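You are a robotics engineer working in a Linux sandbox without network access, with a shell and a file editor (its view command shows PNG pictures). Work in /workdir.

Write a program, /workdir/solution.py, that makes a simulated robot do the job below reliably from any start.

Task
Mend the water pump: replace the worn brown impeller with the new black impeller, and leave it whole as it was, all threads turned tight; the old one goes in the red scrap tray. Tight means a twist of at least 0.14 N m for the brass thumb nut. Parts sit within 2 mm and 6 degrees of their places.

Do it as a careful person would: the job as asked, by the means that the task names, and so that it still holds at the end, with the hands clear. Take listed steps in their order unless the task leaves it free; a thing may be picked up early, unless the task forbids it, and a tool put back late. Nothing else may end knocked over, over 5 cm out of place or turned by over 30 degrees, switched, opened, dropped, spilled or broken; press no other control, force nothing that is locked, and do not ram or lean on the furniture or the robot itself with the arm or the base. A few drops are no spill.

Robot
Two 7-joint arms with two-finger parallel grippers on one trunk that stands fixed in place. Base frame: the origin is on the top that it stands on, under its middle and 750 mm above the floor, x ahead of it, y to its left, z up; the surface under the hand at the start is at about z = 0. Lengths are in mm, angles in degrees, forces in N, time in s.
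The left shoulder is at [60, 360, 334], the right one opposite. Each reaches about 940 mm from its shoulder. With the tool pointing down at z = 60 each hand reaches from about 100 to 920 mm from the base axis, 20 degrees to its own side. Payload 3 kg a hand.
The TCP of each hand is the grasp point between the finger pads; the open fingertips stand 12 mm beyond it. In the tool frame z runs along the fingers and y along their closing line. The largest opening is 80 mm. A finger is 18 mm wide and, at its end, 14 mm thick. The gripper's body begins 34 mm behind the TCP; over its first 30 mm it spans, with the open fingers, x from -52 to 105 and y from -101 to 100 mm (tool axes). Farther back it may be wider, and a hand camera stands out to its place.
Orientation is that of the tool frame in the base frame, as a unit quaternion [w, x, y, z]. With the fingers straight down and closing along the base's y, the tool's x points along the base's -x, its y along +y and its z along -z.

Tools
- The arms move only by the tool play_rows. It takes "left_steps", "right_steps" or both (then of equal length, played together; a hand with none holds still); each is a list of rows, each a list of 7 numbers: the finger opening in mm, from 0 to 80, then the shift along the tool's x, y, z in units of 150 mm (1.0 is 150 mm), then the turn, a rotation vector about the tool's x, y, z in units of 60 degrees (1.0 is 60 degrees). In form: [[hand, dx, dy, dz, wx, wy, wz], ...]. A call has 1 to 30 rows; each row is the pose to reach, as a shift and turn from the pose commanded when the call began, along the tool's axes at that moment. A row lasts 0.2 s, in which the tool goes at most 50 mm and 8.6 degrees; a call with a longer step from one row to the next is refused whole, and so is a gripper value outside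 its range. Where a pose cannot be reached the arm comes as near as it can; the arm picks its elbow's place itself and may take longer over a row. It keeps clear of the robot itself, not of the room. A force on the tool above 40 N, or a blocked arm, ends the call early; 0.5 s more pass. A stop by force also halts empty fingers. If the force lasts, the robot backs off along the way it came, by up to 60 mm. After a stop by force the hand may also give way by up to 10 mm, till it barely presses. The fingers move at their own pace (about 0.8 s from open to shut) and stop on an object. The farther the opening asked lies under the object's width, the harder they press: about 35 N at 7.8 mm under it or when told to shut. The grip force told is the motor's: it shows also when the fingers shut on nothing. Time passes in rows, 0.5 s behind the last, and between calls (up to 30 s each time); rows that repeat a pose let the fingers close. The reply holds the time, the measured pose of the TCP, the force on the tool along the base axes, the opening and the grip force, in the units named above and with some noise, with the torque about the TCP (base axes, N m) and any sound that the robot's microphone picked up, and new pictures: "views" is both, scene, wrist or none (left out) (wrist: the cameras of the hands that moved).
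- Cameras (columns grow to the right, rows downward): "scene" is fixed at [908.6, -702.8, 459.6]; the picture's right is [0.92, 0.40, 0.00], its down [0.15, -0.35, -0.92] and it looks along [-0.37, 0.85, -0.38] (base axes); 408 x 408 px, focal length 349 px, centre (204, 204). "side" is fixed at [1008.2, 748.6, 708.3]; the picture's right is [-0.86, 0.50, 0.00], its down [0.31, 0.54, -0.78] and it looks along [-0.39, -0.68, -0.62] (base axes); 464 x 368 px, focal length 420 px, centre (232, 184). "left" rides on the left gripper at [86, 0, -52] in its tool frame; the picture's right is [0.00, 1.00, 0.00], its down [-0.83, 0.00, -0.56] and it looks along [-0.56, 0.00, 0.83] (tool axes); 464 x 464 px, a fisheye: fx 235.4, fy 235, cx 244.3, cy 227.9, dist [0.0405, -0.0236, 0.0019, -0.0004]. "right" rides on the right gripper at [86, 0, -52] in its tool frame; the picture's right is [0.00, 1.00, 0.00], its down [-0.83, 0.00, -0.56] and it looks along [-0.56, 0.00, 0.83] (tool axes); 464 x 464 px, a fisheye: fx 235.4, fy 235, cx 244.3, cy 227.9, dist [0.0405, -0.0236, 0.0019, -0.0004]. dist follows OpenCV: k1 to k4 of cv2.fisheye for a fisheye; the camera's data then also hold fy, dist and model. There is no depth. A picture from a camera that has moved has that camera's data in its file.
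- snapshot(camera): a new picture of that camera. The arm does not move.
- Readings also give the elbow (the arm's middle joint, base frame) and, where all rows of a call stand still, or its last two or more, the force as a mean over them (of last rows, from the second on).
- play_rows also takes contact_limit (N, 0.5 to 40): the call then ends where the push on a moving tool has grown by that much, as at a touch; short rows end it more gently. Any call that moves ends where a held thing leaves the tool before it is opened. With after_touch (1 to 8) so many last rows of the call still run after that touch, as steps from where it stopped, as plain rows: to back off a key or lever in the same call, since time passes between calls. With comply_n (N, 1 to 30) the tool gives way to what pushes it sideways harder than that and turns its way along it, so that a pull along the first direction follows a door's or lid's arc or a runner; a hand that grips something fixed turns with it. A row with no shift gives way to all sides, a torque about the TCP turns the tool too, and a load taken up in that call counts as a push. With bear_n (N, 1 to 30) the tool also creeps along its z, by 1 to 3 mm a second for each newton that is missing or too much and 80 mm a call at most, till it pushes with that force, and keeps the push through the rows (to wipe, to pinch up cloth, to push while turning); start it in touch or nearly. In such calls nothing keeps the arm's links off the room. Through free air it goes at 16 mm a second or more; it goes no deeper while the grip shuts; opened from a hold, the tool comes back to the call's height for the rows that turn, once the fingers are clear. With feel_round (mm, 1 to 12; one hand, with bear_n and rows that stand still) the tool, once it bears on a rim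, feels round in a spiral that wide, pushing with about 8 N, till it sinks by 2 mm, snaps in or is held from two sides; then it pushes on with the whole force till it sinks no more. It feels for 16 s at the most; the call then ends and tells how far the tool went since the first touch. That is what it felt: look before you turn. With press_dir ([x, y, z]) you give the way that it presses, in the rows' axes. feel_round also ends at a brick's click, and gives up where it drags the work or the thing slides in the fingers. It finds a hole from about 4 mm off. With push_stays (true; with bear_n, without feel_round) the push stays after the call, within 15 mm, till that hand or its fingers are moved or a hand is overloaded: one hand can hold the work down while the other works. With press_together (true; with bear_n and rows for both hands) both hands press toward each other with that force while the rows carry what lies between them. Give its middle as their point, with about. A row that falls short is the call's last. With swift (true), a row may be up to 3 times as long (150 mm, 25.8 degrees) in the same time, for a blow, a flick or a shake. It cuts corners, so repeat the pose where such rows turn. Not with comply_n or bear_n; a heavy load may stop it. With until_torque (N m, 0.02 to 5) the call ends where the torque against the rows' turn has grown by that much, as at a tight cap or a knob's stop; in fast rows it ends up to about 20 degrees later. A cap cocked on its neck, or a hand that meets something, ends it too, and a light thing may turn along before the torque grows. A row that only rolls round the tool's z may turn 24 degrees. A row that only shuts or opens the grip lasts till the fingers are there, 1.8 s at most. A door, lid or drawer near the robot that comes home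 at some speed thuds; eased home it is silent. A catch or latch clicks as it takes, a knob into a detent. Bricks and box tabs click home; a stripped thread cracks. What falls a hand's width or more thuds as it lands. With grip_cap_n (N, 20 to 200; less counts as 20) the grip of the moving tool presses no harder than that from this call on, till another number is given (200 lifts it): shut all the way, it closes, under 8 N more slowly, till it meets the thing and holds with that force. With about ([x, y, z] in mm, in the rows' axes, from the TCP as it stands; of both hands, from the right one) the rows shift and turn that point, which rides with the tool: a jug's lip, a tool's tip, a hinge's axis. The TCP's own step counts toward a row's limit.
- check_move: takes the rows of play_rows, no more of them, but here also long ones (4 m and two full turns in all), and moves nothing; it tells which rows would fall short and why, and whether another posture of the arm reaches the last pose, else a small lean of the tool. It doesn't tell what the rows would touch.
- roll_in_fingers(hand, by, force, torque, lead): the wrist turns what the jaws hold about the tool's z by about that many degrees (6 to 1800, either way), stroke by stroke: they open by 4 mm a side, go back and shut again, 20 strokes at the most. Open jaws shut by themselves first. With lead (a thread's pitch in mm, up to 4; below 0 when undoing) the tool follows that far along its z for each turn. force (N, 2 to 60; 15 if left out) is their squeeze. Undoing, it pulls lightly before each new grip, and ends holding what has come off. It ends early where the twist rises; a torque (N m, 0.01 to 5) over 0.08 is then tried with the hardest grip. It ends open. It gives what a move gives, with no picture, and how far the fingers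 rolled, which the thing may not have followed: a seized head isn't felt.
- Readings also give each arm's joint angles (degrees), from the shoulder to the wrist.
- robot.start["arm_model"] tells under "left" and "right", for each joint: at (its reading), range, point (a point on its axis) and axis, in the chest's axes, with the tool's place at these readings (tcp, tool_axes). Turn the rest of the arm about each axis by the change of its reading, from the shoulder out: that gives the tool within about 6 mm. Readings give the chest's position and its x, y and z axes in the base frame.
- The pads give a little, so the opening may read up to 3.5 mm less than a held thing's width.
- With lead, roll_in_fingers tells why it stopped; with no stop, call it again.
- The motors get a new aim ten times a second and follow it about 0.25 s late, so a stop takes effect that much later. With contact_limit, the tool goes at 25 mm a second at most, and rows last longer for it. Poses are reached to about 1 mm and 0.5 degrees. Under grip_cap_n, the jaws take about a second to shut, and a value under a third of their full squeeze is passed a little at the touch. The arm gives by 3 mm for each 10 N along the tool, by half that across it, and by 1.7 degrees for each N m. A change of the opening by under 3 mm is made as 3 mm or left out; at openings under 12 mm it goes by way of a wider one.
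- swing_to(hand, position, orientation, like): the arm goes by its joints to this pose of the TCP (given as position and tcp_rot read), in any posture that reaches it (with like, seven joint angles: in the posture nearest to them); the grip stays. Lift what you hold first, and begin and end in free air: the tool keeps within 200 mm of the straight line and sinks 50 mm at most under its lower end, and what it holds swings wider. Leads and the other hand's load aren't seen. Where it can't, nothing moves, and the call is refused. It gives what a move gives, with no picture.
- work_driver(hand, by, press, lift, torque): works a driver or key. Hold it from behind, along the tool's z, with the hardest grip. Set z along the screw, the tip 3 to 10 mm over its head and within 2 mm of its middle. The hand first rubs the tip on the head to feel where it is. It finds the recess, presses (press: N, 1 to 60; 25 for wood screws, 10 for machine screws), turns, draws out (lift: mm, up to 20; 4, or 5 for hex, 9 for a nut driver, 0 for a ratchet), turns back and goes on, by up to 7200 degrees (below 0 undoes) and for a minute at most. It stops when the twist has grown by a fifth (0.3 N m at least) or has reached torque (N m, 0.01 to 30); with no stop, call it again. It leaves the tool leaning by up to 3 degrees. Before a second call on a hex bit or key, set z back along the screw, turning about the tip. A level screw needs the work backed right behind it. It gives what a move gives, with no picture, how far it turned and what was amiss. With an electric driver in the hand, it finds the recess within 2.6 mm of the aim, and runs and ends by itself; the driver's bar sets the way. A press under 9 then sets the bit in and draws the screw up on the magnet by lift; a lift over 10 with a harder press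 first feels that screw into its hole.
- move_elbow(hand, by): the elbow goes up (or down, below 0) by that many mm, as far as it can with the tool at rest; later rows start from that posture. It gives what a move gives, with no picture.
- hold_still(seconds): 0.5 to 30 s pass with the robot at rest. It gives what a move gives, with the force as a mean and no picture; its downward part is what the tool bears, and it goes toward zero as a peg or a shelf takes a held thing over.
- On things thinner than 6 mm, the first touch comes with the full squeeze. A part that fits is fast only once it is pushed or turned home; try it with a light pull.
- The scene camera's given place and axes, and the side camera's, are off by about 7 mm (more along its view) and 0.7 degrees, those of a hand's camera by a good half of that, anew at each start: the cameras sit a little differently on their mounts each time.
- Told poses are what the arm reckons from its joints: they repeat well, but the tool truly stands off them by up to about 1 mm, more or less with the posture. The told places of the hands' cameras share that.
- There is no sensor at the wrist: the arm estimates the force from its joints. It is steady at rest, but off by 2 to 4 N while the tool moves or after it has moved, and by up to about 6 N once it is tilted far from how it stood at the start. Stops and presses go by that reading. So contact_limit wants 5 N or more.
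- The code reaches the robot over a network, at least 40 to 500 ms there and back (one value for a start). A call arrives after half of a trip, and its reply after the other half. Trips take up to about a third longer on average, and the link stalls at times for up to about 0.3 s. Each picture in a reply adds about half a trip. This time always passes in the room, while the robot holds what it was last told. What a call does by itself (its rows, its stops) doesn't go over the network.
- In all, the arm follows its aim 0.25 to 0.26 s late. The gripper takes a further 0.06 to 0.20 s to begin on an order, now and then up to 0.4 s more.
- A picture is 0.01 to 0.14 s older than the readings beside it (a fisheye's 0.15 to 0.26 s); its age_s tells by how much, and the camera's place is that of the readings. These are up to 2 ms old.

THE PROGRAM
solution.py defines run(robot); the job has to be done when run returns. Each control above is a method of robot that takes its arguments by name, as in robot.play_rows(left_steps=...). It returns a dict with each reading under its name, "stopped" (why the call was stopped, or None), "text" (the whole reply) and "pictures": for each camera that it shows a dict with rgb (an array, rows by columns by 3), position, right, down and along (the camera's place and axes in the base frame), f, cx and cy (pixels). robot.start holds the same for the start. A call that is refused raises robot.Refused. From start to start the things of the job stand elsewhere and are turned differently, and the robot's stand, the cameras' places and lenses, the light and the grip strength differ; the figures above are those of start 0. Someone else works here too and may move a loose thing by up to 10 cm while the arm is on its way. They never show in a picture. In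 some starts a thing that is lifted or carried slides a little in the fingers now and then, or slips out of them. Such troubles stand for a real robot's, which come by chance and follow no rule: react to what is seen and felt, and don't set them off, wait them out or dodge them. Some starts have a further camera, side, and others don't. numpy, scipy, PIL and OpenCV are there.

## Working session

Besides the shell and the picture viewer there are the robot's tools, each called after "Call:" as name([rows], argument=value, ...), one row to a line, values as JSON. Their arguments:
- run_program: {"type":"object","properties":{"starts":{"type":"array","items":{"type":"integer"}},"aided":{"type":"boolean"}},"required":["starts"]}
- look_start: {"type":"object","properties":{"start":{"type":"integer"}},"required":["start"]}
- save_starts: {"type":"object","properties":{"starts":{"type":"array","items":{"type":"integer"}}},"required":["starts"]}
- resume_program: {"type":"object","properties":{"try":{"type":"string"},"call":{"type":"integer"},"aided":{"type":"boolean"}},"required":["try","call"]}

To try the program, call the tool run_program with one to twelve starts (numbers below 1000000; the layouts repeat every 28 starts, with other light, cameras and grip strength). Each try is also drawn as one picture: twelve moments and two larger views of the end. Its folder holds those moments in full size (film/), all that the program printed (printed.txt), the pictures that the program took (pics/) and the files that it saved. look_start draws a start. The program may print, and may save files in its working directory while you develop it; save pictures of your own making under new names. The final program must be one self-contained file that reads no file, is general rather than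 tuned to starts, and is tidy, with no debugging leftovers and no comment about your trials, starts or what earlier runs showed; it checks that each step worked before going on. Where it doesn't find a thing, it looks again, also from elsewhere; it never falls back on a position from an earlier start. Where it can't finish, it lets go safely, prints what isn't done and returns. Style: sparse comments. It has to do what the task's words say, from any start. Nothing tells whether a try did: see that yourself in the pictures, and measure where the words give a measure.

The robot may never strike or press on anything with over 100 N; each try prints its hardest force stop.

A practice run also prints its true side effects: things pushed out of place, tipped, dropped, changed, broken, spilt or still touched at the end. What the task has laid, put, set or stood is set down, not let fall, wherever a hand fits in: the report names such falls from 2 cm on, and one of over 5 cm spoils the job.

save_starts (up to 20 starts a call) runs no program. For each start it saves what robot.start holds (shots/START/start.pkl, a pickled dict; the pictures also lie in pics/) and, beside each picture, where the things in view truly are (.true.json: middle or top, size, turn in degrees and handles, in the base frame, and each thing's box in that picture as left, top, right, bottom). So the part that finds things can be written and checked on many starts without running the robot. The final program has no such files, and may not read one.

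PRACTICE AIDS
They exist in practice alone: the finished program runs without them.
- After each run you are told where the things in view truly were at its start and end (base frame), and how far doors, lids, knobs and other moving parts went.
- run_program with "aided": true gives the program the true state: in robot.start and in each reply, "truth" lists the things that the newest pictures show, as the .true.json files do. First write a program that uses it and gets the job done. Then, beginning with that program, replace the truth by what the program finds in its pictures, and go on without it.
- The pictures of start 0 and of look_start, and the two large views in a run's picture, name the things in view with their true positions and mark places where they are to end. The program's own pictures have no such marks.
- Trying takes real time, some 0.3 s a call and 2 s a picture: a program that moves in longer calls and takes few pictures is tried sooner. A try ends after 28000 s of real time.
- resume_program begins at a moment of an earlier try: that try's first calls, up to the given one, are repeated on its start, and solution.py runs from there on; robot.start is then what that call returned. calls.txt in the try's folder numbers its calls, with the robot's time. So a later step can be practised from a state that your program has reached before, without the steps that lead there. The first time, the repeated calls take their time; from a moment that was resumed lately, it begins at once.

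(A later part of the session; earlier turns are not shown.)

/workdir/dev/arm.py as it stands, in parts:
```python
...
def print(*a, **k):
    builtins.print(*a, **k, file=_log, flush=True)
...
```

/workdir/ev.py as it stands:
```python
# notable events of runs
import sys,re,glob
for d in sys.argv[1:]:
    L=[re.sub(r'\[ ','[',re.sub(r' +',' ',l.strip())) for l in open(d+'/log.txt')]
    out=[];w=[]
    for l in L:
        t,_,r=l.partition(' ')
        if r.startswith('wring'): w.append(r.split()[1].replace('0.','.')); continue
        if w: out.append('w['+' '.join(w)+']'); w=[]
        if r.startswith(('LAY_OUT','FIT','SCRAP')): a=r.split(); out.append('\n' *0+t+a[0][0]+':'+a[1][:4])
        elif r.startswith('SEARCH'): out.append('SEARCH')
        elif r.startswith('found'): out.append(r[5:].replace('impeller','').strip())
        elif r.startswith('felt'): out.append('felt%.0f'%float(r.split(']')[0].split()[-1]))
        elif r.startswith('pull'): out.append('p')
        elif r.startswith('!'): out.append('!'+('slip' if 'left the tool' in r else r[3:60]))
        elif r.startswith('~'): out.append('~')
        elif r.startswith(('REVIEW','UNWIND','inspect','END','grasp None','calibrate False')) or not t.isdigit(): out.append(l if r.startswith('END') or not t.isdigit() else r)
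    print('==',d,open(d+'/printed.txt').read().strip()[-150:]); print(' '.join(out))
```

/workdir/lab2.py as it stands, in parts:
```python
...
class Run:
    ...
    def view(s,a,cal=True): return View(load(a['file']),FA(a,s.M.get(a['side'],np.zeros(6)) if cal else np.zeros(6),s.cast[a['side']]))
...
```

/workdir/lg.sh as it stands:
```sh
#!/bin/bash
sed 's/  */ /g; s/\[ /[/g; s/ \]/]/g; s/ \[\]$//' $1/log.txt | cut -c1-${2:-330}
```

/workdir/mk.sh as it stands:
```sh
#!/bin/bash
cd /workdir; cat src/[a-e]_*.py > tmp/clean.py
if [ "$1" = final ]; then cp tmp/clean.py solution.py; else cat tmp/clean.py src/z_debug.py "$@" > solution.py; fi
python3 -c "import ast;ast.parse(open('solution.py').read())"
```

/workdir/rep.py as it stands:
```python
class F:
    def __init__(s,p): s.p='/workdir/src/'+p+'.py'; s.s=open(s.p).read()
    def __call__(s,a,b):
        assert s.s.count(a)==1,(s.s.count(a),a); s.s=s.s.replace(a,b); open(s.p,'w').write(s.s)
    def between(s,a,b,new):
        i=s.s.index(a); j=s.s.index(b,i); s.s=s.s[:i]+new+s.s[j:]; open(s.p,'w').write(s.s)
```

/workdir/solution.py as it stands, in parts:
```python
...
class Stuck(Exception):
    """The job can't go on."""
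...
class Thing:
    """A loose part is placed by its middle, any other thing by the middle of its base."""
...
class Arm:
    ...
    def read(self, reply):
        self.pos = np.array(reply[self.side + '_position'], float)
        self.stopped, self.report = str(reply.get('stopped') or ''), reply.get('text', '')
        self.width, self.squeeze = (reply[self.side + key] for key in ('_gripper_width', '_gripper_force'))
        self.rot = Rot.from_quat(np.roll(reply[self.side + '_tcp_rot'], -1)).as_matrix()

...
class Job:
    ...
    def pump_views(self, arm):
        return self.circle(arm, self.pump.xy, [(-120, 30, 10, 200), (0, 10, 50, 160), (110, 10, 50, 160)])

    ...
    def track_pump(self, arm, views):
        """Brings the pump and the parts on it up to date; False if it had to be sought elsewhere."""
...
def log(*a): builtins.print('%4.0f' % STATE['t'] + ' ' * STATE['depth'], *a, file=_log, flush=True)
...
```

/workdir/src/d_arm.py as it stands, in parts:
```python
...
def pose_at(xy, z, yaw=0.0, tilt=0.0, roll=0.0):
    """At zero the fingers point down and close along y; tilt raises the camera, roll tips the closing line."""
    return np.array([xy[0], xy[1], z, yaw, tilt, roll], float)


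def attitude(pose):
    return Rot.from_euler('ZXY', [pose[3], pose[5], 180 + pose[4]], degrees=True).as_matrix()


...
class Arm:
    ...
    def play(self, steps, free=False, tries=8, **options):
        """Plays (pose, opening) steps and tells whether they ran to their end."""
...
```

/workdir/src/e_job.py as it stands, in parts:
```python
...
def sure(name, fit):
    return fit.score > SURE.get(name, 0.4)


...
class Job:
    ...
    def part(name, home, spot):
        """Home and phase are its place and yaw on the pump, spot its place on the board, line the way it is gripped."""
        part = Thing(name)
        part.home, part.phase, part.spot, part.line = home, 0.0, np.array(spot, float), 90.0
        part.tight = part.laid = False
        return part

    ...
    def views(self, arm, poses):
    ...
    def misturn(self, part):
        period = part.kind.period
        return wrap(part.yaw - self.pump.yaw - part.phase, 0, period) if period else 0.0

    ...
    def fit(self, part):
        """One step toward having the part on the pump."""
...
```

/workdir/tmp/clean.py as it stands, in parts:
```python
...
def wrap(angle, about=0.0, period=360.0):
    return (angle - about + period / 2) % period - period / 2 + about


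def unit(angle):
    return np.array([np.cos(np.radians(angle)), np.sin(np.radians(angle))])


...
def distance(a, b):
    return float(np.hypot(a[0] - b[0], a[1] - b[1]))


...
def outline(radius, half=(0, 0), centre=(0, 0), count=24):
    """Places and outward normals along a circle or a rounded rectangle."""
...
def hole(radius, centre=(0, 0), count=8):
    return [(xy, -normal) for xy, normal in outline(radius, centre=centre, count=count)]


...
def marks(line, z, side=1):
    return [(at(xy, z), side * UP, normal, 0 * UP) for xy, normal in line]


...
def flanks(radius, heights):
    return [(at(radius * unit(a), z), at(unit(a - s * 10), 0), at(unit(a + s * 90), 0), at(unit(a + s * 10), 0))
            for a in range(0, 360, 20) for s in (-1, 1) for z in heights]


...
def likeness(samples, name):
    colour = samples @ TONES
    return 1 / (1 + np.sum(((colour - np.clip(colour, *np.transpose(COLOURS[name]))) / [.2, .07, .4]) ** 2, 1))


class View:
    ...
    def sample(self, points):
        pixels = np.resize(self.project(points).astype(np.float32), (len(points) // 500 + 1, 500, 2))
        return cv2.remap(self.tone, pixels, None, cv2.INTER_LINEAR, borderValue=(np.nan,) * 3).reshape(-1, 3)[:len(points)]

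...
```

Call:
run_program(starts=[118,131], aided=true)

```text
start 118: the program ran to its end; ended at 1092 s after 513 calls; force stops 0; side effects: none; picture: runs/028_start118/film.png
truly, at the start (base frame, mm): water pump base middle [574.0, 108.0, 63.0], turned 113.0 degrees; black impeller middle [708.0, -255.0, 11.0], turned 84.0 degrees; cream pump housing middle [574.0, 108.0, 59.0], turned 113.0 degrees; blue slinger ring middle [574.0, 108.0, 81.0], turned 113.0 degrees; brass thumb nut middle [556.0, 47.0, 59.0], turned 113.0 degrees; brass thumb nut middle [518.0, 139.0, 59.0], turned 113.0 degrees; brass thumb nut middle [630.0, 78.0, 59.0], turned 113.0 degrees; brass thumb nut middle [592.0, 170.0, 59.0], turned 113.0 degrees; red scrap tray top [535.0, 394.0, 4.0], turned 91.0 degrees; new part board middle [660.0, -170.0, 11.0], turned 96.0 degrees; pump board middle [445.0, -200.0, 5.0], turned 90.0 degrees; red scrap tray middle [535.0, 394.0, 15.0], turned 91.0 degrees; water pump leaflet middle [190.0, 82.0, 133.0], turned 89.0 degrees
truly, at the end (base frame, mm): water pump base middle [573.0, 108.0, 63.0], turned 113.0 degrees; black impeller middle [574.0, 108.0, 53.0], turned -128.0 degrees; cream pump housing middle [574.0, 109.0, 58.0], turned 113.0 degrees; blue slinger ring middle [574.0, 108.0, 80.0], turned 114.0 degrees; brass thumb nut middle [556.0, 46.0, 59.0], turned -107.0 degrees; brass thumb nut middle [517.0, 139.0, 59.0], turned 130.0 degrees; brass thumb nut middle [630.0, 77.0, 59.0], turned -138.0 degrees; brass thumb nut middle [591.0, 170.0, 59.0], turned -121.0 degrees; worn brown impeller middle [536.0, 394.0, 15.0], turned 60.0 degrees; red scrap tray top [535.0, 394.0, 4.0], turned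 91.0 degrees; used spark plug middle [426.0, 745.0, 45.0], turned 0.0 degrees; used spark plug middle [390.0, 745.0, 45.0], turned 0.0 degrees; red scrap tray middle [535.0, 394.0, 15.0], turned 91.0 degrees; spark plug block middle [426.0, 745.0, 15.0], turned 0.0 degrees; trolling motor tiller middle [344.0, -813.0, 56.0], turned to -35.0 degrees (shut -35.0, open 35.0)
truly, parts that move: trolling motor tiller turns from -35 (shut) to 35 (open) degrees: -35 at the start, -35 to -35 on the way, -35 at the end

start 131: the program ran to its end; ended at 1191 s after 527 calls; force stops 0; side effects: none; picture: runs/028_start131/film.png
truly, at the start (base frame, mm): water pump base middle [552.0, 125.0, 63.0], turned 36.0 degrees; black impeller middle [653.0, -137.0, 20.0], turned -156.0 degrees; cream pump housing middle [552.0, 125.0, 59.0], turned 36.0 degrees; blue slinger ring middle [552.0, 125.0, 81.0], turned 36.0 degrees; brass thumb nut middle [488.0, 128.0, 59.0], turned 36.0 degrees; brass thumb nut middle [569.0, 187.0, 59.0], turned 36.0 degrees; brass thumb nut middle [535.0, 63.0, 59.0], turned 36.0 degrees; brass thumb nut middle [616.0, 122.0, 59.0], turned 36.0 degrees; red scrap tray top [553.0, 413.0, 4.0], turned 91.0 degrees; red scrap tray middle [553.0, 413.0, 15.0], turned 91.0 degrees; new part board middle [655.0, -196.0, 11.0], turned 93.0 degrees; pump board middle [441.0, -208.0, 5.0], turned 90.0 degrees
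truly, at the end (base frame, mm): water pump base middle [552.0, 124.0, 63.0], turned 36.0 degrees; black impeller middle [552.0, 125.0, 53.0], turned 36.0 degrees; cream pump housing middle [553.0, 124.0, 58.0], turned 36.0 degrees; blue slinger ring middle [552.0, 125.0, 80.0], turned 35.0 degrees; brass thumb nut middle [488.0, 128.0, 59.0], turned 71.0 degrees; brass thumb nut middle [569.0, 186.0, 59.0], turned 95.0 degrees; brass thumb nut middle [535.0, 63.0, 59.0], turned 144.0 degrees; brass thumb nut middle [616.0, 121.0, 59.0], turned 89.0 degrees; worn brown impeller middle [556.0, 415.0, 15.0], turned -119.0 degrees; red scrap tray top [553.0, 413.0, 4.0], turned 91.0 degrees; used spark plug middle [426.0, 745.0, 45.0], turned 0.0 degrees; used spark plug middle [390.0, 745.0, 45.0], turned 0.0 degrees; red scrap tray middle [553.0, 413.0, 15.0], turned 91.0 degrees; spark plug block middle [426.0, 745.0, 15.0], turned 0.0 degrees; trolling motor tiller middle [344.0, -813.0, 56.0], turned to -35.0 degrees (shut -35.0, open 35.0)
truly, parts that move: trolling motor tiller turns from -35 (shut) to 35 (open) degrees: -35 at the start, -35 to -35 on the way, -35 at the end
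```

```bash
cd /workdir && python3 ev.py runs/028_* | cut -c1-1200; for s in 118 131; do ./lg.sh runs/028_start$s 170 | grep -A1 -B1 "doubt" | head -24; done
```

```text
== runs/028_start118 
SEARCH new  [708.1 -254.7 11. ] lean 0 109L:nut p p 203L:nut p 271L:nut p 340L:nut p 414L:ring 438L:hous 464L:cup 496L:worn 519S:worn !slip !oubt 36.6 10.7 79.9 0.0 None 554F:new 554L:new !slip !oubt 79.9 0.1 36.0 11.7 None 582F:new !slip !oubt 79.9 0.0 32.0 28.7 None felt60 616F:cup 644F:hous felt73 678F:ring felt91 711F:nut 739F:nut w[1 1 1] 794F:nut felt76 821F:nut w[1 1 1] 878F:nut 901F:nut w[0 1 1 1] 975F:nut 1000F:nut w[1 1 1] inspect 1092 END
== runs/028_start131 
SEARCH new  [653.5 -137.2 19.3] lean 1 110L:nut p 189L:nut p 266L:nut p 335L:nut p p 422L:ring ~ 456L:hous ~ 490L:cup ~ 535L:worn ~ 563S:worn 597F:new 597L:new 623F:new felt59 664F:cup 700F:hous felt72 757F:ring felt138 felt138 felt92 812F:nut felt76 845F:nut w[1 1 1] 903F:nut 929F:nut w[1 1 1] 989F:nut felt76 1018F:nut w[1 1 1] 1073F:nut 1095F:nut w[1 1 1] inspect 1191 END
 538 ! ['stopped in row 1 (left hand): the held thing left the tool'] [413.6 -109.9 25.8] [-1.4 0. 0.9]
 538 ! doubt 36.6 10.7 79.9 0.0 None
 546 . #36 tray 0.55 d [-0.1 0.8 0.] err [-0.6 -0.3]
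--
 568 ! ['stopped in row 1 (right hand): the held thing left the tool'] [707.5 -254.2 17.] [0.7 -1. 0.1]
 568 ! doubt 79.9 0.1 36.0 11.7 None
 579 ease [-0.5 0.3 0.9] [0.4 -1.8 4.2] w 36.0 11.4
--
 592 ! ['stopped in row 1 (right hand): the held thing left the tool'] [431.8 -109.9 25.7] [-1.6 4.1 4.3]
 592 ! doubt 79.9 0.0 32.0 28.7 None
 600 . #41 new impeller 0.72 d [0.5 0.2 -0.7] err [0.1 0.2 0.] yaw 0.0
```

```bash
cd /workdir && ./mk.sh final && wc solution.py && awk 'length>125 {print FILENAME": "FNR": "length}' solution.py; python3 -m pyflakes solution.py 2>&1 | head; python3 - <<'E'
import ast,re,collections
s=open('/workdir/solution.py').read(); t=ast.parse(s)
names=set()
for n in ast.walk(t):
    if isinstance(n,(ast.FunctionDef,ast.ClassDef)): names.add(n.name)
    if isinstance(n,ast.Name) and isinstance(n.ctx,ast.Store): names.add(n.id)
    if isinstance(n,ast.Attribute) and isinstance(n.ctx,ast.Store): names.add(n.attr)
    if isinstance(n,ast.arg): names.add(n.arg)
print([n for n in names if len(re.findall(r'\b'+n+r'\b',s))<2])
E
grep -n "#" solution.py | grep -v -- "-----" | cut -c1-170
```

```text
 1147  6926 55777 solution.py
solution.py: 194: 135
solution.py: 195: 148
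solution.py: 322: 129
solution.py: 488: 128
solution.py: 635: 127
solution.py: 710: 127
solution.py: 790: 136
solution.py: 935: 132
solution.py: 1016: 130
solution.py: 1068: 128
python3.13: No module named pyflakes
['candidate', 'run']
57:# hold: the TCP's height over the underside; opening, grip: the openings to approach and to hold with (rubber is held
58:# lightly); seat: the underside's height on the pump; period: the turn after which it looks the same (0: round)
64:# upright blocks (u, v, half length, half width, rounding, bottom, top) that make up each thing
159:# An edge is (point, normal of its face, way out of that face, normal of a second face). It shows while its own face
160:# is turned to the camera and the second one is not. An edge without a second face is a marking.
204:# ranges of warmth (red over blue), greenness and lightness, as logarithms
431:        time.sleep(0.3)  # pictures lag behind the readings
545:SLANT = 45.0  # the tilt at which the palm passes beside the shaft
```

```bash
cd /workdir && for n in 194 195 322 488 635 710 790 935 1016 1068; do sed -n ${n}p solution.py; done
```

```text
    'cup': prism(outline(26.6), 0, 25) + flanks(26.6, (4, 12.5, 21)) + marks(hole(8, count=12), 25) + marks(hole(8, count=12), 24, -1),
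    'housing': prism(FLANGE, 0, 7) + marks(outline(29.6, count=16) + hole(7.8) + hole(6, (43, 0), 12) + outline(8.5, centre=(43, 0), count=8), 34) +
    colour = sum(np.nan_to_num(likeness(view.sample(probes.reshape(-1, 3)), part.name)).reshape(-1, 6).mean(1) for view in views)
        position, turn, joints = (list(self.robot.start[self.side + key]) for key in ('_position', '_tcp_rot', '_joint angles'))
        return self.views(arm, [pose_at(xy + past * unit(yaw), z, yaw, tilt) for yaw, (_, tilt, past, z) in zip(yaws, rounds)])
            there = sure(part.name, fit) and distance(fit.centre, part.xy) < (4 if part.mounted and part.name != 'nut' else 12)
            lines = [line for line in lines if abs(wrap(part.yaw + line - self.pump.yaw - 90, 0, 180)) <= (30 if period == 60 else 2.5)]
        arm.play([(middle + np.r_[attitude(middle) @ [x, y * sense, 0], 0, 0, 0], 24) for x, y in [(-10, 0)] + loop * 7 + [(0, 0)]])
        return part.mounted and part.z < part.kind.seat + 2 and abs(self.misturn(part)) < 5 and (part.tight or part.name != 'nut')
        """Lowers the held part to the goal, feeling for the hole where it catches; it may have slid by slack in the fingers."""
```

```bash
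cd /workdir && python3 - <<'E'
from rep import F
c=F('c_see')
c("""flanks(26.6, (4, 12.5, 21)) + marks(hole(8, count=12), 25) + marks""","""flanks(26.6, (4, 12.5, 21)) +
           marks(hole(8, count=12), 25) + marks""")
c("""marks(outline(29.6, count=16) + hole(7.8) + hole(6, (43, 0), 12) + outline(8.5, centre=(43, 0), count=8), 34) +
""","""marks(outline(29.6, count=16) + hole(7.8), 34) +
               marks(hole(6, (43, 0), 12) + outline(8.5, centre=(43, 0), count=8), 34) +
""")
c("""    colour = sum(np.nan_to_num(likeness(view.sample(probes.reshape(-1, 3)), part.name)).reshape(-1, 6).mean(1) for view in views)
""","""    samples = [view.sample(probes.reshape(-1, 3)) for view in views]
    colour = sum(np.nan_to_num(likeness(sample, part.name)).reshape(-1, 6).mean(1) for sample in samples)
""")
d=F('d_arm')
d("""        position, turn, joints = (list(self.robot.start[self.side + key]) for key in ('_position', '_tcp_rot', '_joint angles'))
""","""        start = self.robot.start
        position, turn, joints = (list(start[self.side + key]) for key in ('_position', '_tcp_rot', '_joint angles'))
""")
j=F('e_job')
j("""        return self.views(arm, [pose_at(xy + past * unit(yaw), z, yaw, tilt) for yaw, (_, tilt, past, z) in zip(yaws, rounds)])
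""","""        poses = [pose_at(xy + past * unit(yaw), z, yaw, tilt) for yaw, (_, tilt, past, z) in zip(yaws, rounds)]
        return self.views(arm, poses)
""")
j("""            there = sure(part.name, fit) and distance(fit.centre, part.xy) < (4 if part.mounted and part.name != 'nut' else 12)
""","""            leeway = 4 if part.mounted and part.name != 'nut' else 12
            there = sure(part.name, fit) and distance(fit.centre, part.xy) < leeway
""")
j("""            lines = [line for line in lines if abs(wrap(part.yaw + line - self.pump.yaw - 90, 0, 180)) <= (30 if period == 60 else 2.5)]
""","""            lines = lines[abs(wrap(part.yaw + lines - self.pump.yaw - 90, 0, 180)) <= lines[1] / 2]
""")
j("""        arm.play([(middle + np.r_[attitude(middle) @ [x, y * sense, 0], 0, 0, 0], 24) for x, y in [(-10, 0)] + loop * 7 + [(0, 0)]])
""","""        shifts = [attitude(middle) @ [x, y * sense, 0] for x, y in [(-10, 0)] + loop * 7 + [(0, 0)]]
        arm.play([(middle + np.r_[shift, 0, 0, 0], 24) for shift in shifts])
""")
j("""        return part.mounted and part.z < part.kind.seat + 2 and abs(self.misturn(part)) < 5 and (part.tight or part.name != 'nut')
""","""        seated = part.mounted and part.z < part.kind.seat + 2 and abs(self.misturn(part)) < 5
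        return seated and (part.tight or part.name != 'nut')
""")
j('''"""Lowers the held part to the goal, feeling for the hole where it catches; it may have slid by slack in the fingers."""''',
  '''"""Lowers the held part, feeling for the hole where it catches; it may have slid by slack in the fingers."""''')
E
./mk.sh; timeout 300 python3 dev/fake2.py "range(12,17)" 0.004 | cut -c1-200
```

```text
12 OK  t 1079 pics 83 ['drop nut 180', 'moved nut', 'back housing']
13 OK  t 1191 pics 96 ['back nut', 'drop nut 90', 'drop worn impeller 0', 'back cup', 'drop nut 90', 'moved nut']
14 OK  t 1228 pics 98 ['moved nut', 'drop nut 90', 'HIT 3 [462.1   6.6  59. ]', 'drop cup 90', 'HIT 7 [ 493.2 -230.4   70.9]', 'drop worn impeller 0', 'HIT 1 [462.8   7.3  59. ]', 'drop ring 0']
15 OK  t 1227 pics 99 ['moved cup', 'drop cup 180', 'drop cup 90', 'back housing', 'drop nut 90']
16 OK  t 1104 pics 82 ['drop worn impeller 0', 'HIT 4 [541.4 382.5  33.5]', 'moved new impeller', 'back new impeller']
```

Call:
run_program(starts=[123,125,129,134,135,136,137,138,139], aided=false)

```text
start 123: the program ran to its end; ended at 1086 s after 524 calls; force stops 0; side effects: none; picture: runs/029_start123/film.png
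truly, at the start (base frame, mm): water pump base middle [457.0, 31.0, 63.0], turned 68.0 degrees; black impeller middle [697.0, -293.0, 20.0], turned 75.0 degrees; cream pump housing middle [457.0, 31.0, 59.0], turned 68.0 degrees; blue slinger ring middle [457.0, 31.0, 81.0], turned 68.0 degrees; brass thumb nut middle [401.0, 0.0, 59.0], turned 68.0 degrees; brass thumb nut middle [439.0, 92.0, 59.0], turned 68.0 degrees; brass thumb nut middle [475.0, -31.0, 59.0], turned 68.0 degrees; brass thumb nut middle [513.0, 62.0, 59.0], turned 68.0 degrees; red scrap tray top [551.0, 270.0, 4.0], turned 89.0 degrees; red scrap tray middle [551.0, 270.0, 15.0], turned 89.0 degrees; new part board middle [645.0, -295.0, 11.0], turned 90.0 degrees; pump board middle [445.0, -300.0, 5.0], turned 90.0 degrees
truly, at the end (base frame, mm): water pump base middle [456.0, 31.0, 63.0], turned 67.0 degrees; black impeller middle [456.0, 30.0, 53.0], turned 127.0 degrees; cream pump housing middle [456.0, 32.0, 58.0], turned 67.0 degrees; blue slinger ring middle [456.0, 30.0, 80.0], turned 66.0 degrees; brass thumb nut middle [400.0, 0.0, 59.0], turned -38.0 degrees; brass thumb nut middle [439.0, 92.0, 59.0], turned -98.0 degrees; brass thumb nut middle [474.0, -31.0, 59.0], turned 162.0 degrees; brass thumb nut middle [513.0, 61.0, 59.0], turned 158.0 degrees; worn brown impeller middle [554.0, 267.0, 15.0], turned 60.0 degrees; red scrap tray top [551.0, 270.0, 4.0], turned 89.0 degrees; used spark plug middle [426.0, 645.0, 45.0], turned 0.0 degrees; used spark plug middle [390.0, 645.0, 45.0], turned 0.0 degrees; spark plug block middle [426.0, 645.0, 15.0], turned 0.0 degrees; plug tester hood middle [182.0, 750.0, 127.0], turned to -0.0 degrees (shut 0.0, open 100.0);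 invoice pad middle [480.0, 800.0, 4.0], turned 90.0 degrees; spark plug tester test key middle [266.0, 772.0, 50.0], slid to -0.0 (shut 0.0, open 2.0)
truly, parts that move: plug tester hood turns from 0 (shut) to 100 (open) degrees: -0 at the start, -0 to -0 on the way, -0 at the end; spark plug tester test key slides from 0 (shut) to 2 (open) mm: -0 at the start, -0 to -0 on the way, -0 at the end

start 125: the program ran to its end; ended at 979 s after 508 calls; force stops 0; side effects: none; picture: runs/029_start125/film.png
truly, at the start (base frame, mm): water pump base middle [538.0, 9.0, 63.0], turned 83.0 degrees; black impeller middle [678.0, -382.0, 11.0], turned -49.0 degrees; cream pump housing middle [538.0, 9.0, 59.0], turned 83.0 degrees; blue slinger ring middle [538.0, 9.0, 81.0], turned 83.0 degrees; brass thumb nut middle [492.0, -36.0, 59.0], turned 83.0 degrees; brass thumb nut middle [504.0, 64.0, 59.0], turned 83.0 degrees; brass thumb nut middle [572.0, -45.0, 59.0], turned 83.0 degrees; brass thumb nut middle [584.0, 54.0, 59.0], turned 83.0 degrees; red scrap tray top [548.0, 264.0, 4.0], turned 89.0 degrees; red scrap tray middle [548.0, 264.0, 15.0], turned 89.0 degrees; new part board middle [654.0, -269.0, 11.0], turned 91.0 degrees; pump board middle [440.0, -282.0, 5.0], turned 89.0 degrees
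truly, at the end (base frame, mm): water pump base middle [537.0, 9.0, 63.0], turned 83.0 degrees; black impeller middle [537.0, 9.0, 53.0], turned 22.0 degrees; cream pump housing middle [537.0, 10.0, 58.0], turned 83.0 degrees; blue slinger ring middle [537.0, 9.0, 80.0], turned 77.0 degrees; brass thumb nut middle [491.0, -35.0, 59.0], turned 125.0 degrees; brass thumb nut middle [504.0, 64.0, 59.0], turned -150.0 degrees; brass thumb nut middle [570.0, -46.0, 59.0], turned -29.0 degrees; brass thumb nut middle [583.0, 54.0, 59.0], turned -3.0 degrees; worn brown impeller middle [550.0, 266.0, 15.0], turned 59.0 degrees; red scrap tray top [548.0, 264.0, 4.0], turned 89.0 degrees; used spark plug middle [426.0, 645.0, 45.0], turned 0.0 degrees; used spark plug middle [390.0, 645.0, 45.0], turned 0.0 degrees; spark plug block middle [426.0, 645.0, 15.0], turned 0.0 degrees; plug tester hood middle [182.0, 750.0, 127.0], turned to -0.0 degrees (shut 0.0, open 100.0); invoice pad middle [480.0, 800.0, 4.0], turned 90.0 degrees; spark plug tester test key middle [266.0, 772.0, 50.0], slid to -0.0 (shut 0.0, open 2.0)
truly, parts that move: plug tester hood turns from 0 (shut) to 100 (open) degrees: -0 at the start, -0 to -0 on the way, -0 at the end; spark plug tester test key slides from 0 (shut) to 2 (open) mm: -0 at the start, -0 to -0 on the way, -0 at the end

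start 129: the program ran to its end; ended at 1169 s after 574 calls; force stops 0; side effects: none; picture: runs/029_start129/film.png
truly, at the start (base frame, mm): water pump base middle [591.0, 65.0, 63.0], turned 101.0 degrees; black impeller middle [630.0, -158.0, 19.0], turned -155.0 degrees; cream pump housing middle [591.0, 65.0, 59.0], turned 101.0 degrees; blue slinger ring middle [591.0, 65.0, 81.0], turned 101.0 degrees; brass thumb nut middle [561.0, 8.0, 59.0], turned 101.0 degrees; brass thumb nut middle [542.0, 107.0, 59.0], turned 101.0 degrees; brass thumb nut middle [640.0, 23.0, 59.0], turned 101.0 degrees; brass thumb nut middle [621.0, 122.0, 59.0], turned 101.0 degrees; red scrap tray top [549.0, 379.0, 4.0], turned 90.0 degrees; red scrap tray middle [549.0, 379.0, 15.0], turned 90.0 degrees; new part board middle [665.0, -220.0, 11.0], turned 94.0 degrees; pump board middle [445.0, -200.0, 5.0], turned 90.0 degrees
truly, at the end (base frame, mm): water pump base middle [588.0, 63.0, 63.0], turned 100.0 degrees; black impeller middle [588.0, 63.0, 53.0], turned -141.0 degrees; cream pump housing middle [589.0, 63.0, 58.0], turned 100.0 degrees; blue slinger ring middle [589.0, 62.0, 80.0], turned 100.0 degrees; brass thumb nut middle [558.0, 7.0, 59.0], turned -27.0 degrees; brass thumb nut middle [541.0, 105.0, 59.0], turned 33.0 degrees; brass thumb nut middle [636.0, 20.0, 59.0], turned -91.0 degrees; brass thumb nut middle [619.0, 119.0, 59.0], turned -47.0 degrees; worn brown impeller middle [551.0, 379.0, 15.0], turned 60.0 degrees; red scrap tray top [549.0, 379.0, 4.0], turned 90.0 degrees; used spark plug middle [426.0, 745.0, 45.0], turned 0.0 degrees; used spark plug middle [390.0, 745.0, 45.0], turned 0.0 degrees; spark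 plug block middle [426.0, 745.0, 15.0], turned 0.0 degrees; red scrap tray middle [549.0, 379.0, 15.0], turned 90.0 degrees; trolling motor tiller middle [344.0, -813.0, 56.0], turned to -35.0 degrees (shut -35.0, open 35.0)
truly, parts that move: trolling motor tiller turns from -35 (shut) to 35 (open) degrees: -35 at the start, -35 to -35 on the way, -35 at the end

start 134: the program ran to its end; ended at 1021 s after 515 calls; force stops 0; side effects: none; picture: runs/029_start134/film.png
truly, at the start (base frame, mm): water pump base middle [514.0, -11.0, 63.0], turned 38.0 degrees; black impeller middle [684.0, -308.0, 20.0], turned -165.0 degrees; cream pump housing middle [514.0, -11.0, 59.0], turned 38.0 degrees; blue slinger ring middle [514.0, -11.0, 81.0], turned 38.0 degrees; brass thumb nut middle [450.0, -11.0, 59.0], turned 38.0 degrees; brass thumb nut middle [528.0, 51.0, 59.0], turned 38.0 degrees; brass thumb nut middle [500.0, -74.0, 59.0], turned 38.0 degrees; brass thumb nut middle [578.0, -12.0, 59.0], turned 38.0 degrees; red scrap tray top [561.0, 259.0, 4.0], turned 89.0 degrees; new part board middle [653.0, -340.0, 11.0], turned 91.0 degrees; red scrap tray middle [561.0, 259.0, 15.0], turned 89.0 degrees; pump board middle [445.0, -300.0, 5.0], turned 90.0 degrees
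truly, at the end (base frame, mm): water pump base middle [513.0, -11.0, 63.0], turned 38.0 degrees; black impeller middle [513.0, -12.0, 53.0], turned -141.0 degrees; cream pump housing middle [513.0, -12.0, 58.0], turned 38.0 degrees; blue slinger ring middle [513.0, -12.0, 80.0], turned 38.0 degrees; brass thumb nut middle [449.0, -11.0, 59.0], turned -20.0 degrees; brass thumb nut middle [528.0, 51.0, 59.0], turned 144.0 degrees; brass thumb nut middle [498.0, -74.0, 59.0], turned 18.0 degrees; brass thumb nut middle [577.0, -12.0, 59.0], turned -34.0 degrees; worn brown impeller middle [565.0, 256.0, 15.0], turned 60.0 degrees; red scrap tray top [562.0, 259.0, 4.0], turned 89.0 degrees; used spark plug middle [426.0, 645.0, 45.0], turned 0.0 degrees; used spark plug middle [390.0, 645.0, 45.0], turned 0.0 degrees; spark plug block middle [426.0, 645.0, 15.0], turned 0.0 degrees; plug tester hood middle [182.0, 750.0, 127.0], turned to -0.0 degrees (shut 0.0, open 100.0); invoice pad middle [480.0, 800.0, 4.0], turned 90.0 degrees; pump board middle [445.0, -300.0, 5.0], turned 90.0 degrees
truly, parts that move: plug tester hood turns from 0 (shut) to 100 (open) degrees: -0 at the start, -0 to -0 on the way, -0 at the end; spark plug tester test key slides from 0 (shut) to 2 (open) mm: -0 at the start, -0 to -0 on the way, -0 at the end

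start 135: the program ran to its end; ended at 1361 s after 548 calls; force stops 0; side effects: none; picture: runs/029_start135/film.png
truly, at the start (base frame, mm): water pump base middle [514.0, -7.0, 63.0], turned 132.0 degrees; black impeller middle [627.0, -242.0, 20.0], turned -105.0 degrees; cream pump housing middle [514.0, -7.0, 59.0], turned 132.0 degrees; blue slinger ring middle [514.0, -7.0, 81.0], turned 132.0 degrees; brass thumb nut middle [517.0, -71.0, 59.0], turned 132.0 degrees; brass thumb nut middle [450.0, 4.0, 59.0], turned 132.0 degrees; brass thumb nut middle [577.0, -18.0, 59.0], turned 132.0 degrees; brass thumb nut middle [510.0, 57.0, 59.0], turned 132.0 degrees; red scrap tray top [544.0, 272.0, 4.0], turned 91.0 degrees; red scrap tray middle [544.0, 272.0, 15.0], turned 91.0 degrees; new part board middle [652.0, -303.0, 11.0], turned 84.0 degrees; pump board middle [441.0, -325.0, 5.0], turned 91.0 degrees; water pump leaflet middle [180.0, 31.0, 133.0], turned 85.0 degrees
truly, at the end (base frame, mm): water pump base middle [514.0, -7.0, 63.0], turned 131.0 degrees; black impeller middle [514.0, -8.0, 53.0], turned 11.0 degrees; cream pump housing middle [515.0, -7.0, 58.0], turned 131.0 degrees; blue slinger ring middle [514.0, -7.0, 80.0], turned 131.0 degrees; brass thumb nut middle [517.0, -71.0, 59.0], turned -104.0 degrees; brass thumb nut middle [451.0, 4.0, 59.0], turned -110.0 degrees; brass thumb nut middle [578.0, -19.0, 59.0], turned -30.0 degrees; brass thumb nut middle [512.0, 57.0, 59.0], turned 177.0 degrees; worn brown impeller middle [548.0, 273.0, 15.0], turned 60.0 degrees; red scrap tray top [544.0, 272.0, 4.0], turned 91.0 degrees; used spark plug middle [426.0, 645.0, 45.0], turned 0.0 degrees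; used spark plug middle [390.0, 645.0, 45.0], turned 0.0 degrees; spark plug block middle [426.0, 645.0, 15.0], turned 0.0 degrees; pump board middle [441.0, -325.0, 5.0], turned 91.0 degrees; plug tester hood middle [182.0, 750.0, 127.0], turned to -0.0 degrees (shut 0.0, open 100.0); invoice pad middle [480.0, 800.0, 4.0], turned 90.0 degrees
truly, parts that move: plug tester hood turns from 0 (shut) to 100 (open) degrees: -0 at the start, -0 to -0 on the way, -0 at the end; spark plug tester test key slides from 0 (shut) to 2 (open) mm: -0 at the start, -0 to -0 on the way, -0 at the end

start 136: the program ran to its end; ended at 1017 s after 491 calls; force stops 0; side effects: none; picture: runs/029_start136/film.png
truly, at the start (base frame, mm): water pump base middle [558.0, -30.0, 63.0], turned 72.0 degrees; black impeller middle [657.0, -229.0, 19.0], turned -147.0 degrees; cream pump housing middle [558.0, -30.0, 59.0], turned 72.0 degrees; blue slinger ring middle [558.0, -30.0, 81.0], turned 72.0 degrees; brass thumb nut middle [504.0, -65.0, 59.0], turned 72.0 degrees; brass thumb nut middle [535.0, 30.0, 59.0], turned 72.0 degrees; brass thumb nut middle [580.0, -90.0, 59.0], turned 72.0 degrees; brass thumb nut middle [611.0, 5.0, 59.0], turned 72.0 degrees; red scrap tray top [547.0, 254.0, 4.0], turned 89.0 degrees; red scrap tray middle [547.0, 254.0, 15.0], turned 89.0 degrees; new part board middle [649.0, -295.0, 11.0], turned 90.0 degrees; pump board middle [445.0, -300.0, 5.0], turned 90.0 degrees
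truly, at the end (base frame, mm): water pump base middle [557.0, -30.0, 63.0], turned 72.0 degrees; black impeller middle [558.0, -30.0, 53.0], turned 12.0 degrees; cream pump housing middle [558.0, -30.0, 58.0], turned 72.0 degrees; blue slinger ring middle [557.0, -30.0, 80.0], turned 72.0 degrees; brass thumb nut middle [504.0, -65.0, 59.0], turned -170.0 degrees; brass thumb nut middle [535.0, 30.0, 59.0], turned 50.0 degrees; brass thumb nut middle [580.0, -90.0, 59.0], turned -130.0 degrees; brass thumb nut middle [611.0, 5.0, 59.0], turned -113.0 degrees; worn brown impeller middle [549.0, 255.0, 15.0], turned 60.0 degrees; red scrap tray top [547.0, 254.0, 4.0], turned 89.0 degrees; used spark plug middle [426.0, 645.0, 45.0], turned 0.0 degrees; used spark plug middle [390.0, 645.0, 45.0], turned 0.0 degrees; spark plug block middle [426.0, 645.0, 15.0], turned 0.0 degrees; plug tester hood middle [182.0, 750.0, 127.0], turned to -0.0 degrees (shut 0.0, open 100.0); invoice pad middle [480.0, 800.0, 4.0], turned 90.0 degrees; spark plug tester test key middle [266.0, 772.0, 50.0], slid to -0.0 (shut 0.0, open 2.0)
truly, parts that move: plug tester hood turns from 0 (shut) to 100 (open) degrees: -0 at the start, -0 to -0 on the way, -0 at the end; spark plug tester test key slides from 0 (shut) to 2 (open) mm: -0 at the start, -0 to -0 on the way, -0 at the end

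start 137: the program ran to its end; ended at 1220 s after 536 calls; force stops 0; side effects: none; picture: runs/029_start137/film.png
truly, at the start (base frame, mm): water pump base middle [507.0, 26.0, 63.0], turned 49.0 degrees; black impeller middle [712.0, -323.0, 18.0], turned -124.0 degrees; cream pump housing middle [507.0, 26.0, 59.0], turned 49.0 degrees; blue slinger ring middle [507.0, 26.0, 81.0], turned 49.0 degrees; brass thumb nut middle [444.0, 15.0, 59.0], turned 49.0 degrees; brass thumb nut middle [510.0, 90.0, 59.0], turned 49.0 degrees; brass thumb nut middle [505.0, -38.0, 59.0], turned 49.0 degrees; brass thumb nut middle [570.0, 38.0, 59.0], turned 49.0 degrees; red scrap tray top [549.0, 256.0, 4.0], turned 89.0 degrees; red scrap tray middle [549.0, 256.0, 15.0], turned 89.0 degrees; new part board middle [648.0, -322.0, 11.0], turned 91.0 degrees; pump board middle [445.0, -300.0, 5.0], turned 90.0 degrees; used spark plug middle [426.0, 645.0, 45.0], turned 0.0 degrees; used spark plug middle [390.0, 645.0, 45.0], turned 0.0 degrees
truly, at the end (base frame, mm): water pump base middle [508.0, 27.0, 63.0], turned 48.0 degrees; black impeller middle [508.0, 27.0, 53.0], turned -71.0 degrees; cream pump housing middle [509.0, 27.0, 58.0], turned 48.0 degrees; blue slinger ring middle [508.0, 27.0, 80.0], turned 48.0 degrees; brass thumb nut middle [445.0, 16.0, 59.0], turned -8.0 degrees; brass thumb nut middle [511.0, 91.0, 59.0], turned 42.0 degrees; brass thumb nut middle [504.0, -37.0, 59.0], turned 9.0 degrees; brass thumb nut middle [571.0, 38.0, 59.0], turned 12.0 degrees; worn brown impeller middle [553.0, 252.0, 15.0], turned 60.0 degrees; red scrap tray top [549.0, 256.0, 4.0], turned 89.0 degrees; used spark plug middle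 [426.0, 645.0, 45.0], turned 0.0 degrees; used spark plug middle [390.0, 645.0, 45.0], turned 0.0 degrees; spark plug block middle [426.0, 645.0, 15.0], turned 0.0 degrees; plug tester hood middle [182.0, 750.0, 127.0], turned to -0.0 degrees (shut 0.0, open 100.0); invoice pad middle [480.0, 800.0, 4.0], turned 90.0 degrees; spark plug tester test key middle [266.0, 772.0, 50.0], slid to -0.0 (shut 0.0, open 2.0)
truly, parts that move: plug tester hood turns from 0 (shut) to 100 (open) degrees: -0 at the start, -0 to -0 on the way, -0 at the end; spark plug tester test key slides from 0 (shut) to 2 (open) mm: -0 at the start, -0 to -0 on the way, -0 at the end

start 138: the program ran to its end; ended at 977 s after 494 calls; force stops 0; side effects: none; picture: runs/029_start138/film.png
truly, at the start (base frame, mm): water pump base middle [477.0, 11.0, 63.0], turned 123.0 degrees; black impeller middle [592.0, -235.0, 20.0], turned 89.0 degrees; cream pump housing middle [477.0, 11.0, 59.0], turned 123.0 degrees; blue slinger ring middle [477.0, 11.0, 81.0], turned 123.0 degrees; brass thumb nut middle [470.0, -52.0, 59.0], turned 123.0 degrees; brass thumb nut middle [416.0, 31.0, 59.0], turned 123.0 degrees; brass thumb nut middle [537.0, -9.0, 59.0], turned 123.0 degrees; brass thumb nut middle [483.0, 75.0, 59.0], turned 123.0 degrees; red scrap tray top [554.0, 275.0, 4.0], turned 90.0 degrees; red scrap tray middle [554.0, 275.0, 15.0], turned 90.0 degrees; new part board middle [661.0, -294.0, 11.0], turned 90.0 degrees; pump board middle [445.0, -300.0, 5.0], turned 90.0 degrees
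truly, at the end (base frame, mm): water pump base middle [476.0, 11.0, 63.0], turned 123.0 degrees; black impeller middle [476.0, 11.0, 53.0], turned -179.0 degrees; cream pump housing middle [476.0, 11.0, 58.0], turned 123.0 degrees; blue slinger ring middle [476.0, 11.0, 80.0], turned 119.0 degrees; brass thumb nut middle [470.0, -53.0, 59.0], turned 92.0 degrees; brass thumb nut middle [416.0, 31.0, 59.0], turned 124.0 degrees; brass thumb nut middle [537.0, -9.0, 59.0], turned -85.0 degrees; brass thumb nut middle [483.0, 75.0, 59.0], turned -118.0 degrees; worn brown impeller middle [553.0, 274.0, 15.0], turned 62.0 degrees; red scrap tray top [554.0, 275.0, 4.0], turned 90.0 degrees; pump board middle [445.0, -300.0, 5.0], turned 90.0 degrees; red scrap tray middle [554.0, 275.0, 15.0], turned 90.0 degrees
truly, parts that move: plug tester hood turns from 0 (shut) to 100 (open) degrees: -0 at the start, -0 to -0 on the way, -0 at the end; spark plug tester test key slides from 0 (shut) to 2 (open) mm: -0 at the start, -0 to -0 on the way, -0 at the end

start 139: the program ran to its end; ended at 1254 s after 515 calls; force stops 0; side effects: none; picture: runs/029_start139/film.png
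truly, at the start (base frame, mm): water pump base middle [469.0, 9.0, 63.0], turned 100.0 degrees; black impeller middle [652.0, -246.0, 18.0], turned -136.0 degrees; cream pump housing middle [469.0, 9.0, 59.0], turned 100.0 degrees; blue slinger ring middle [469.0, 9.0, 81.0], turned 100.0 degrees; brass thumb nut middle [438.0, -47.0, 59.0], turned 100.0 degrees; brass thumb nut middle [422.0, 52.0, 59.0], turned 100.0 degrees; brass thumb nut middle [517.0, -33.0, 59.0], turned 100.0 degrees; brass thumb nut middle [501.0, 65.0, 59.0], turned 100.0 degrees; red scrap tray top [536.0, 267.0, 4.0], turned 91.0 degrees; red scrap tray middle [536.0, 267.0, 15.0], turned 91.0 degrees; new part board middle [652.0, -314.0, 11.0], turned 93.0 degrees; pump board middle [445.0, -300.0, 5.0], turned 90.0 degrees; water pump leaflet middle [182.0, 37.0, 133.0], turned 91.0 degrees
truly, at the end (base frame, mm): water pump base middle [469.0, 8.0, 63.0], turned 100.0 degrees; black impeller middle [469.0, 8.0, 53.0], turned 41.0 degrees; cream pump housing middle [469.0, 8.0, 58.0], turned 100.0 degrees; blue slinger ring middle [469.0, 7.0, 80.0], turned 100.0 degrees; brass thumb nut middle [438.0, -48.0, 59.0], turned 110.0 degrees; brass thumb nut middle [421.0, 50.0, 59.0], turned 167.0 degrees; brass thumb nut middle [516.0, -35.0, 59.0], turned -58.0 degrees; brass thumb nut middle [500.0, 64.0, 59.0], turned -37.0 degrees; worn brown impeller middle [536.0, 268.0, 15.0], turned 0.0 degrees; red scrap tray top [536.0, 267.0, 4.0], turned 91.0 degrees; used spark plug middle [426.0, 645.0, 45.0], turned 0.0 degrees; used spark plug middle [390.0, 645.0, 45.0], turned 0.0 degrees; spark plug block middle [426.0, 645.0, 15.0], turned 0.0 degrees; plug tester hood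 middle [182.0, 750.0, 127.0], turned to -0.0 degrees (shut 0.0, open 100.0); invoice pad middle [480.0, 800.0, 4.0], turned 90.0 degrees; spark plug tester test key middle [266.0, 772.0, 50.0], slid to -0.0 (shut 0.0, open 2.0)
truly, parts that move: plug tester hood turns from 0 (shut) to 100 (open) degrees: -0 at the start, -0 to -0 on the way, -0 at the end; spark plug tester test key slides from 0 (shut) to 2 (open) mm: -0 at the start, -0 to -0 on the way, -0 at the end
```

```bash
cd /workdir && python3 ev.py runs/029_* | sed 's/[0-9]*L:nut p //g; s/[0-9]*F:nut //g; s/w\[1 1 1\] //g' | cut -c1-700
```

```text
== runs/029_start123 
SEARCH new  [696.9 -292.8 17.8] lean 1 384L:ring REVIEW SEARCH nut [531.4 -346.5 19. ] lean 0 455L:hous 480L:cup 508L:worn 530S:worn 560F:new 560L:new 586F:new felt59 616F:cup 642F:hous 670F:ring felt91 w[0 1 1 1] w[0 1 1 1] inspect 1086 END
== runs/029_start125 
SEARCH new  [695.9 -434.1 11. ] lean 0 p 384L:ring 405L:hous 427L:cup 453L:worn 472S:worn 502F:new 502L:new 527F:new felt60 560F:cup 584F:hous 608F:ring felt92 felt75 w[1 0 1 1 1] inspect 979 END
== runs/029_start129 
SEARCH new  [631. -159.3 18.8] lean 23 p 392L:ring 414L:hous 439L:cup 468L:worn 489S:worn 518F:new 518L:new 544F:new !oubt 79.9 0.1 36.7 10.0 None felt60 576F:cup 603F:hous 629F:ring felt92 w[0 1 1 1] felt77 felt75 !slip !oubt 79.9 0.0 0.0 31.9 None SEARCH nut [545.3 -179.1 19. ] lean 0 !oubt 79.9 0.0 0.0 31.7 None SEARCH nut [545.1 -179.5 19. ] lean 0 w[0 0 0 1 1 1] inspect 1169 END
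== runs/029_start134 
SEARCH new  [684.5 -307. 18.2] lean 1 p p 398L:ring 419L:hous 441L:cup 466L:worn 486S:worn 514F:new 514L:new 538F:new felt118 felt104 felt65 576F:cup 602F:hous felt73 632F:ring felt91 felt76 felt76 felt76 w[0 1 1 1] inspect 1021 END
== runs/029_start135 
SEARCH new  [627.1 -243.2 18.3] lean 1 p 462L:ring 494L:hous 527L:cup 568L:worn 598S:worn !slip !oubt 36.8 10.0 79.8 0.0 None 639F:new 639L:new 671F:new !slip !oubt 79.8 0.0 36.5 11.0 None felt60 716F:cup 752F:hous 788F:ring felt92 w[0 1 0 1 0 1 0 1 1 1] felt76 felt75 felt76 w[0 1 1 1] inspect 1361 END
== runs/029_start136 
SEARCH new  [656.9 -229.3 16.7] lean 22 385L:ring 409L:hous 434L:cup 463L:worn 486S:worn 517F:new 517L:new 543F:new felt60 577F:cup 604F:hous 631F:ring felt91 felt76 inspect 1017 END
== runs/029_start137 
SEARCH new  [711.4 -322.7 17.6] lean 18 !slip !oubt 80.1 0.1 0.0 31.8 None SEARCH nut [480.7 -245.6 19. ] lean 0 439L:ring 467L:hous 495L:cup 527L:worn 551S:worn 587F:new 587L:new !slip !oubt 80.1 0.1 32.5 30.0 None 619F:new !slip !oubt 80.1 0.1 34.6 16.3 None felt60 658F:cup 688F:hous felt73 725F:ring felt91 felt76 !slip !oubt 80.1 0.1 0.0 32.0 None SEARCH nut [490.9 -208.1 19. ] lean 0 felt75 w[0 1 1 1] inspect 1220 END
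== runs/029_start138 
SEARCH new  [592.2 -235.3 18.6] lean 1 374L:ring 397L:hous 420L:cup 450L:worn 472S:worn 500F:new 500L:new 523F:new felt60 552F:cup 579F:hous 606F:ring felt92 felt75 inspect 977 END
== runs/029_start139 
SEARCH new  [651.8 -245.9 16.8] lean 18 p !oubt 79.9 0.1 0.0 30.8 None SEARCH nut [510. -309.4 19. ] lean 0 483L:ring 514L:hous 545L:cup 582L:worn 613S:worn 653F:new 653L:new !slip !oubt 79.6 0.1 36.7 13.1 None 691F:new !slip !oubt 79.6 0.1 36.4 10.5 None felt60 734F:cup 769F:hous 802F:ring felt92 felt75 inspect 1254 END
```

```bash
cd /workdir && ./lg.sh runs/029_start129 150 | grep -B7 -A3 "doubt 79.9 0.0 0.0" | tail -24; echo; ./lg.sh runs/029_start139 150 | grep -B5 -A3 "doubt 79.9 0.1 0.0"; echo; ./lg.sh runs/029_start134 150 | grep -B6 -A6 "felt .* 11[78]"
```

```text
 902 wring 1
 908 wring 1
 914 wring 1
 916 FIT nut
 920 . #61 nut 0.58 d [0.1 -0.2 0.] 
 920 grasp [533.9 -297.6 29. -1.1 0. 0.]
 930 ! ['stopped in row 14 (right hand): the held thing left the tool'] [546.8 -161.3 76.5] [-0.6 -1.6 -0.9]
 930 ! doubt 79.9 0.0 0.0 31.9 None
 934 SEARCH nut
 940 . #63 hunt nut 0.51 [546.5 -179. 19.] lean 0 
 958 . #66 hunt nut 0.61 [545.3 -179.1 19.] lean 0 
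 958 found nut [545.3 -179.1 19.] lean 0 
 958 FIT nut
 970 . #67 nut 0.64 d [-0.2 -0. 0.] 
 970 grasp [545.1 -179.1 29. -1.1 0. 0.]
 977 ! doubt 79.9 0.0 0.0 31.7 None
 981 SEARCH nut
 984 . #69 hunt nut 0.54 [546.3 -179.4 19.] lean 0 
1004 . #72 hunt nut 0.60 [545.1 -179.5 19.] lean 0 

 110 LAY_OUT nut
 125 . #18 pump 0.60 d [-0. -0.8 0.] 
 125 . #18 nut 0.76 d [-0.2 0.6 0.] 
 181 pull [-0.3 0.8 -3.6] 20.9
 196 pull [0.2 0.1 0.1] 19.8
 206 ! doubt 79.9 0.1 0.0 30.8 None
 211 SEARCH nut
 217 . #20 hunt nut 0.53 [510.8 -308.5 19.] lean 0 
 240 . #23 hunt nut 0.57 [510. -309.4 19.] lean 0 

 538 FIT new impeller
 541 . #40 new impeller 0.87 d [-0.4 -0.6 0.] 
 541 grasp [412. -206.1 26. -1.1 45. -0.]
 551 . #41 new impeller 0.82 d [1. 0.4 1.8] 
 551 . #41 open pump 0.88 d [1.4 0.4 0.] 
 555 ease [0.3 0.2 82.4] [0.2 0.6 0.3] w 44.4 42.8
 559 felt [514.8 -10.6 117.8] 46.8
 560 ease [0.1 0.1 58.5] [0.3 1.6 -5.7] w 46.8 43.5
 564 felt [514.7 -10.5 103.5] 46.8
 565 ease [0. 0.1 44.] [1.2 2.8 -5.1] w 46.8 44.3
 574 felt [514.9 -10.4 65.4] 46.8
 576 . #42 open pump 0.87 d [-1.7 -0.3 0.] 
 576 . #42 new impeller 0.75 d [-0.4 -1.3 0.] 
```

```bash
cd /workdir && python3 - <<'E'
from rep import F
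j=F('e_job')
j('''        """Home and phase are its place and yaw on the pump, spot its place on the board, line the way it is gripped."""
        part = Thing(name)
        part.home, part.phase, part.spot, part.line = home, 0.0, np.array(spot, float), 90.0
''','''        """Home, phase and approach are its place, its yaw and the hand's yaw on the pump; spot is its place on the
        board, line the way across it that the fingers close."""
        part = Thing(name)
        part.home, part.phase, part.approach = home, 0.0, 0.0
        part.spot, part.line = np.array(spot, float), 90.0
''')
j('''        views = self.pump_views(arm)
        while not self.track_pump(arm, views):
            views = self.pump_views(arm)
''','''        for attempt in range(3):
            views = self.pump_views(arm)
            if self.track_pump(arm, views):
                break
        else:
            raise Stuck('lost sight of the pump')
''')
E
./mk.sh final && grep -c "log(\|truth\|open(" solution.py; grep -n "log(\|truth\|open(" solution.py | cut -c1-120; timeout 400 python3 dev/fake2.py "range(17,25)" 0.004 | cut -c1-160; cp solution.py tmp/final_candidate.py; tail -32 solution.py
```

```text
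2
218:    return cv2.GaussianBlur(np.log(picture['rgb'].astype(np.float32) + 15), (0, 0), 1.0)
291:    for shrink in 0.8 ** np.arange(np.log(0.08 / shift) / np.log(0.8)):
17 OK  t 1114 pics 83 ['drop nut 0', 'drop housing 20', 'HIT 37 [ 397.3 -215.3   52.5]', 'drop worn impeller 180']
18 OK  t 1138 pics 88 ['back cup', 'drop worn impeller 90', 'moved new impeller']
19 OK  t 1056 pics 74 ['moved new impeller']
20 OK  t 1056 pics 74 ['moved new impeller']
21 OK  t 1019 pics 72 ['moved nut']
22 OK  t 1027 pics 77 ['drop ring 0', 'moved nut']
23 OK  t 1132 pics 83 ['drop nut 180', 'moved nut']
24 OK  t 1232 pics 99 ['moved housing', 'back cup', 'drop nut 180', 'drop nut 180', 'back nut', 'back nut']
    def work(self):
        self.set_up()
        while self.steps:
            what, part = self.steps[0]
            if part is self.worn and part.mounted:
                self.note_phase()
            elif part is self.new:
                part.approach = self.worn.approach
            self.achieve(what, part)
            self.steps.pop(0)
        self.inspect()

    def withdraw(self):
        """Sets down whatever is still held, and takes both hands away."""
        for arm in (self.right, self.left):
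            part, arm.load = arm.load, None
            if part:
                arm.ease(raised(arm.aim, -part.z), 8)
                arm.grip(part.kind.opening)
            elif arm.opening < 27:
                arm.grip(34)
            self.park(arm)


def run(robot):
    job = Job(robot)
    try:
        job.work()
    except (Stuck, robot.Refused) as trouble:
        print('The pump is not mended:', trouble)
        print('Not done:', ', '.join('%s the %s' % (what, part.name) for what, part in job.steps) or 'the last check')
    job.withdraw()
```

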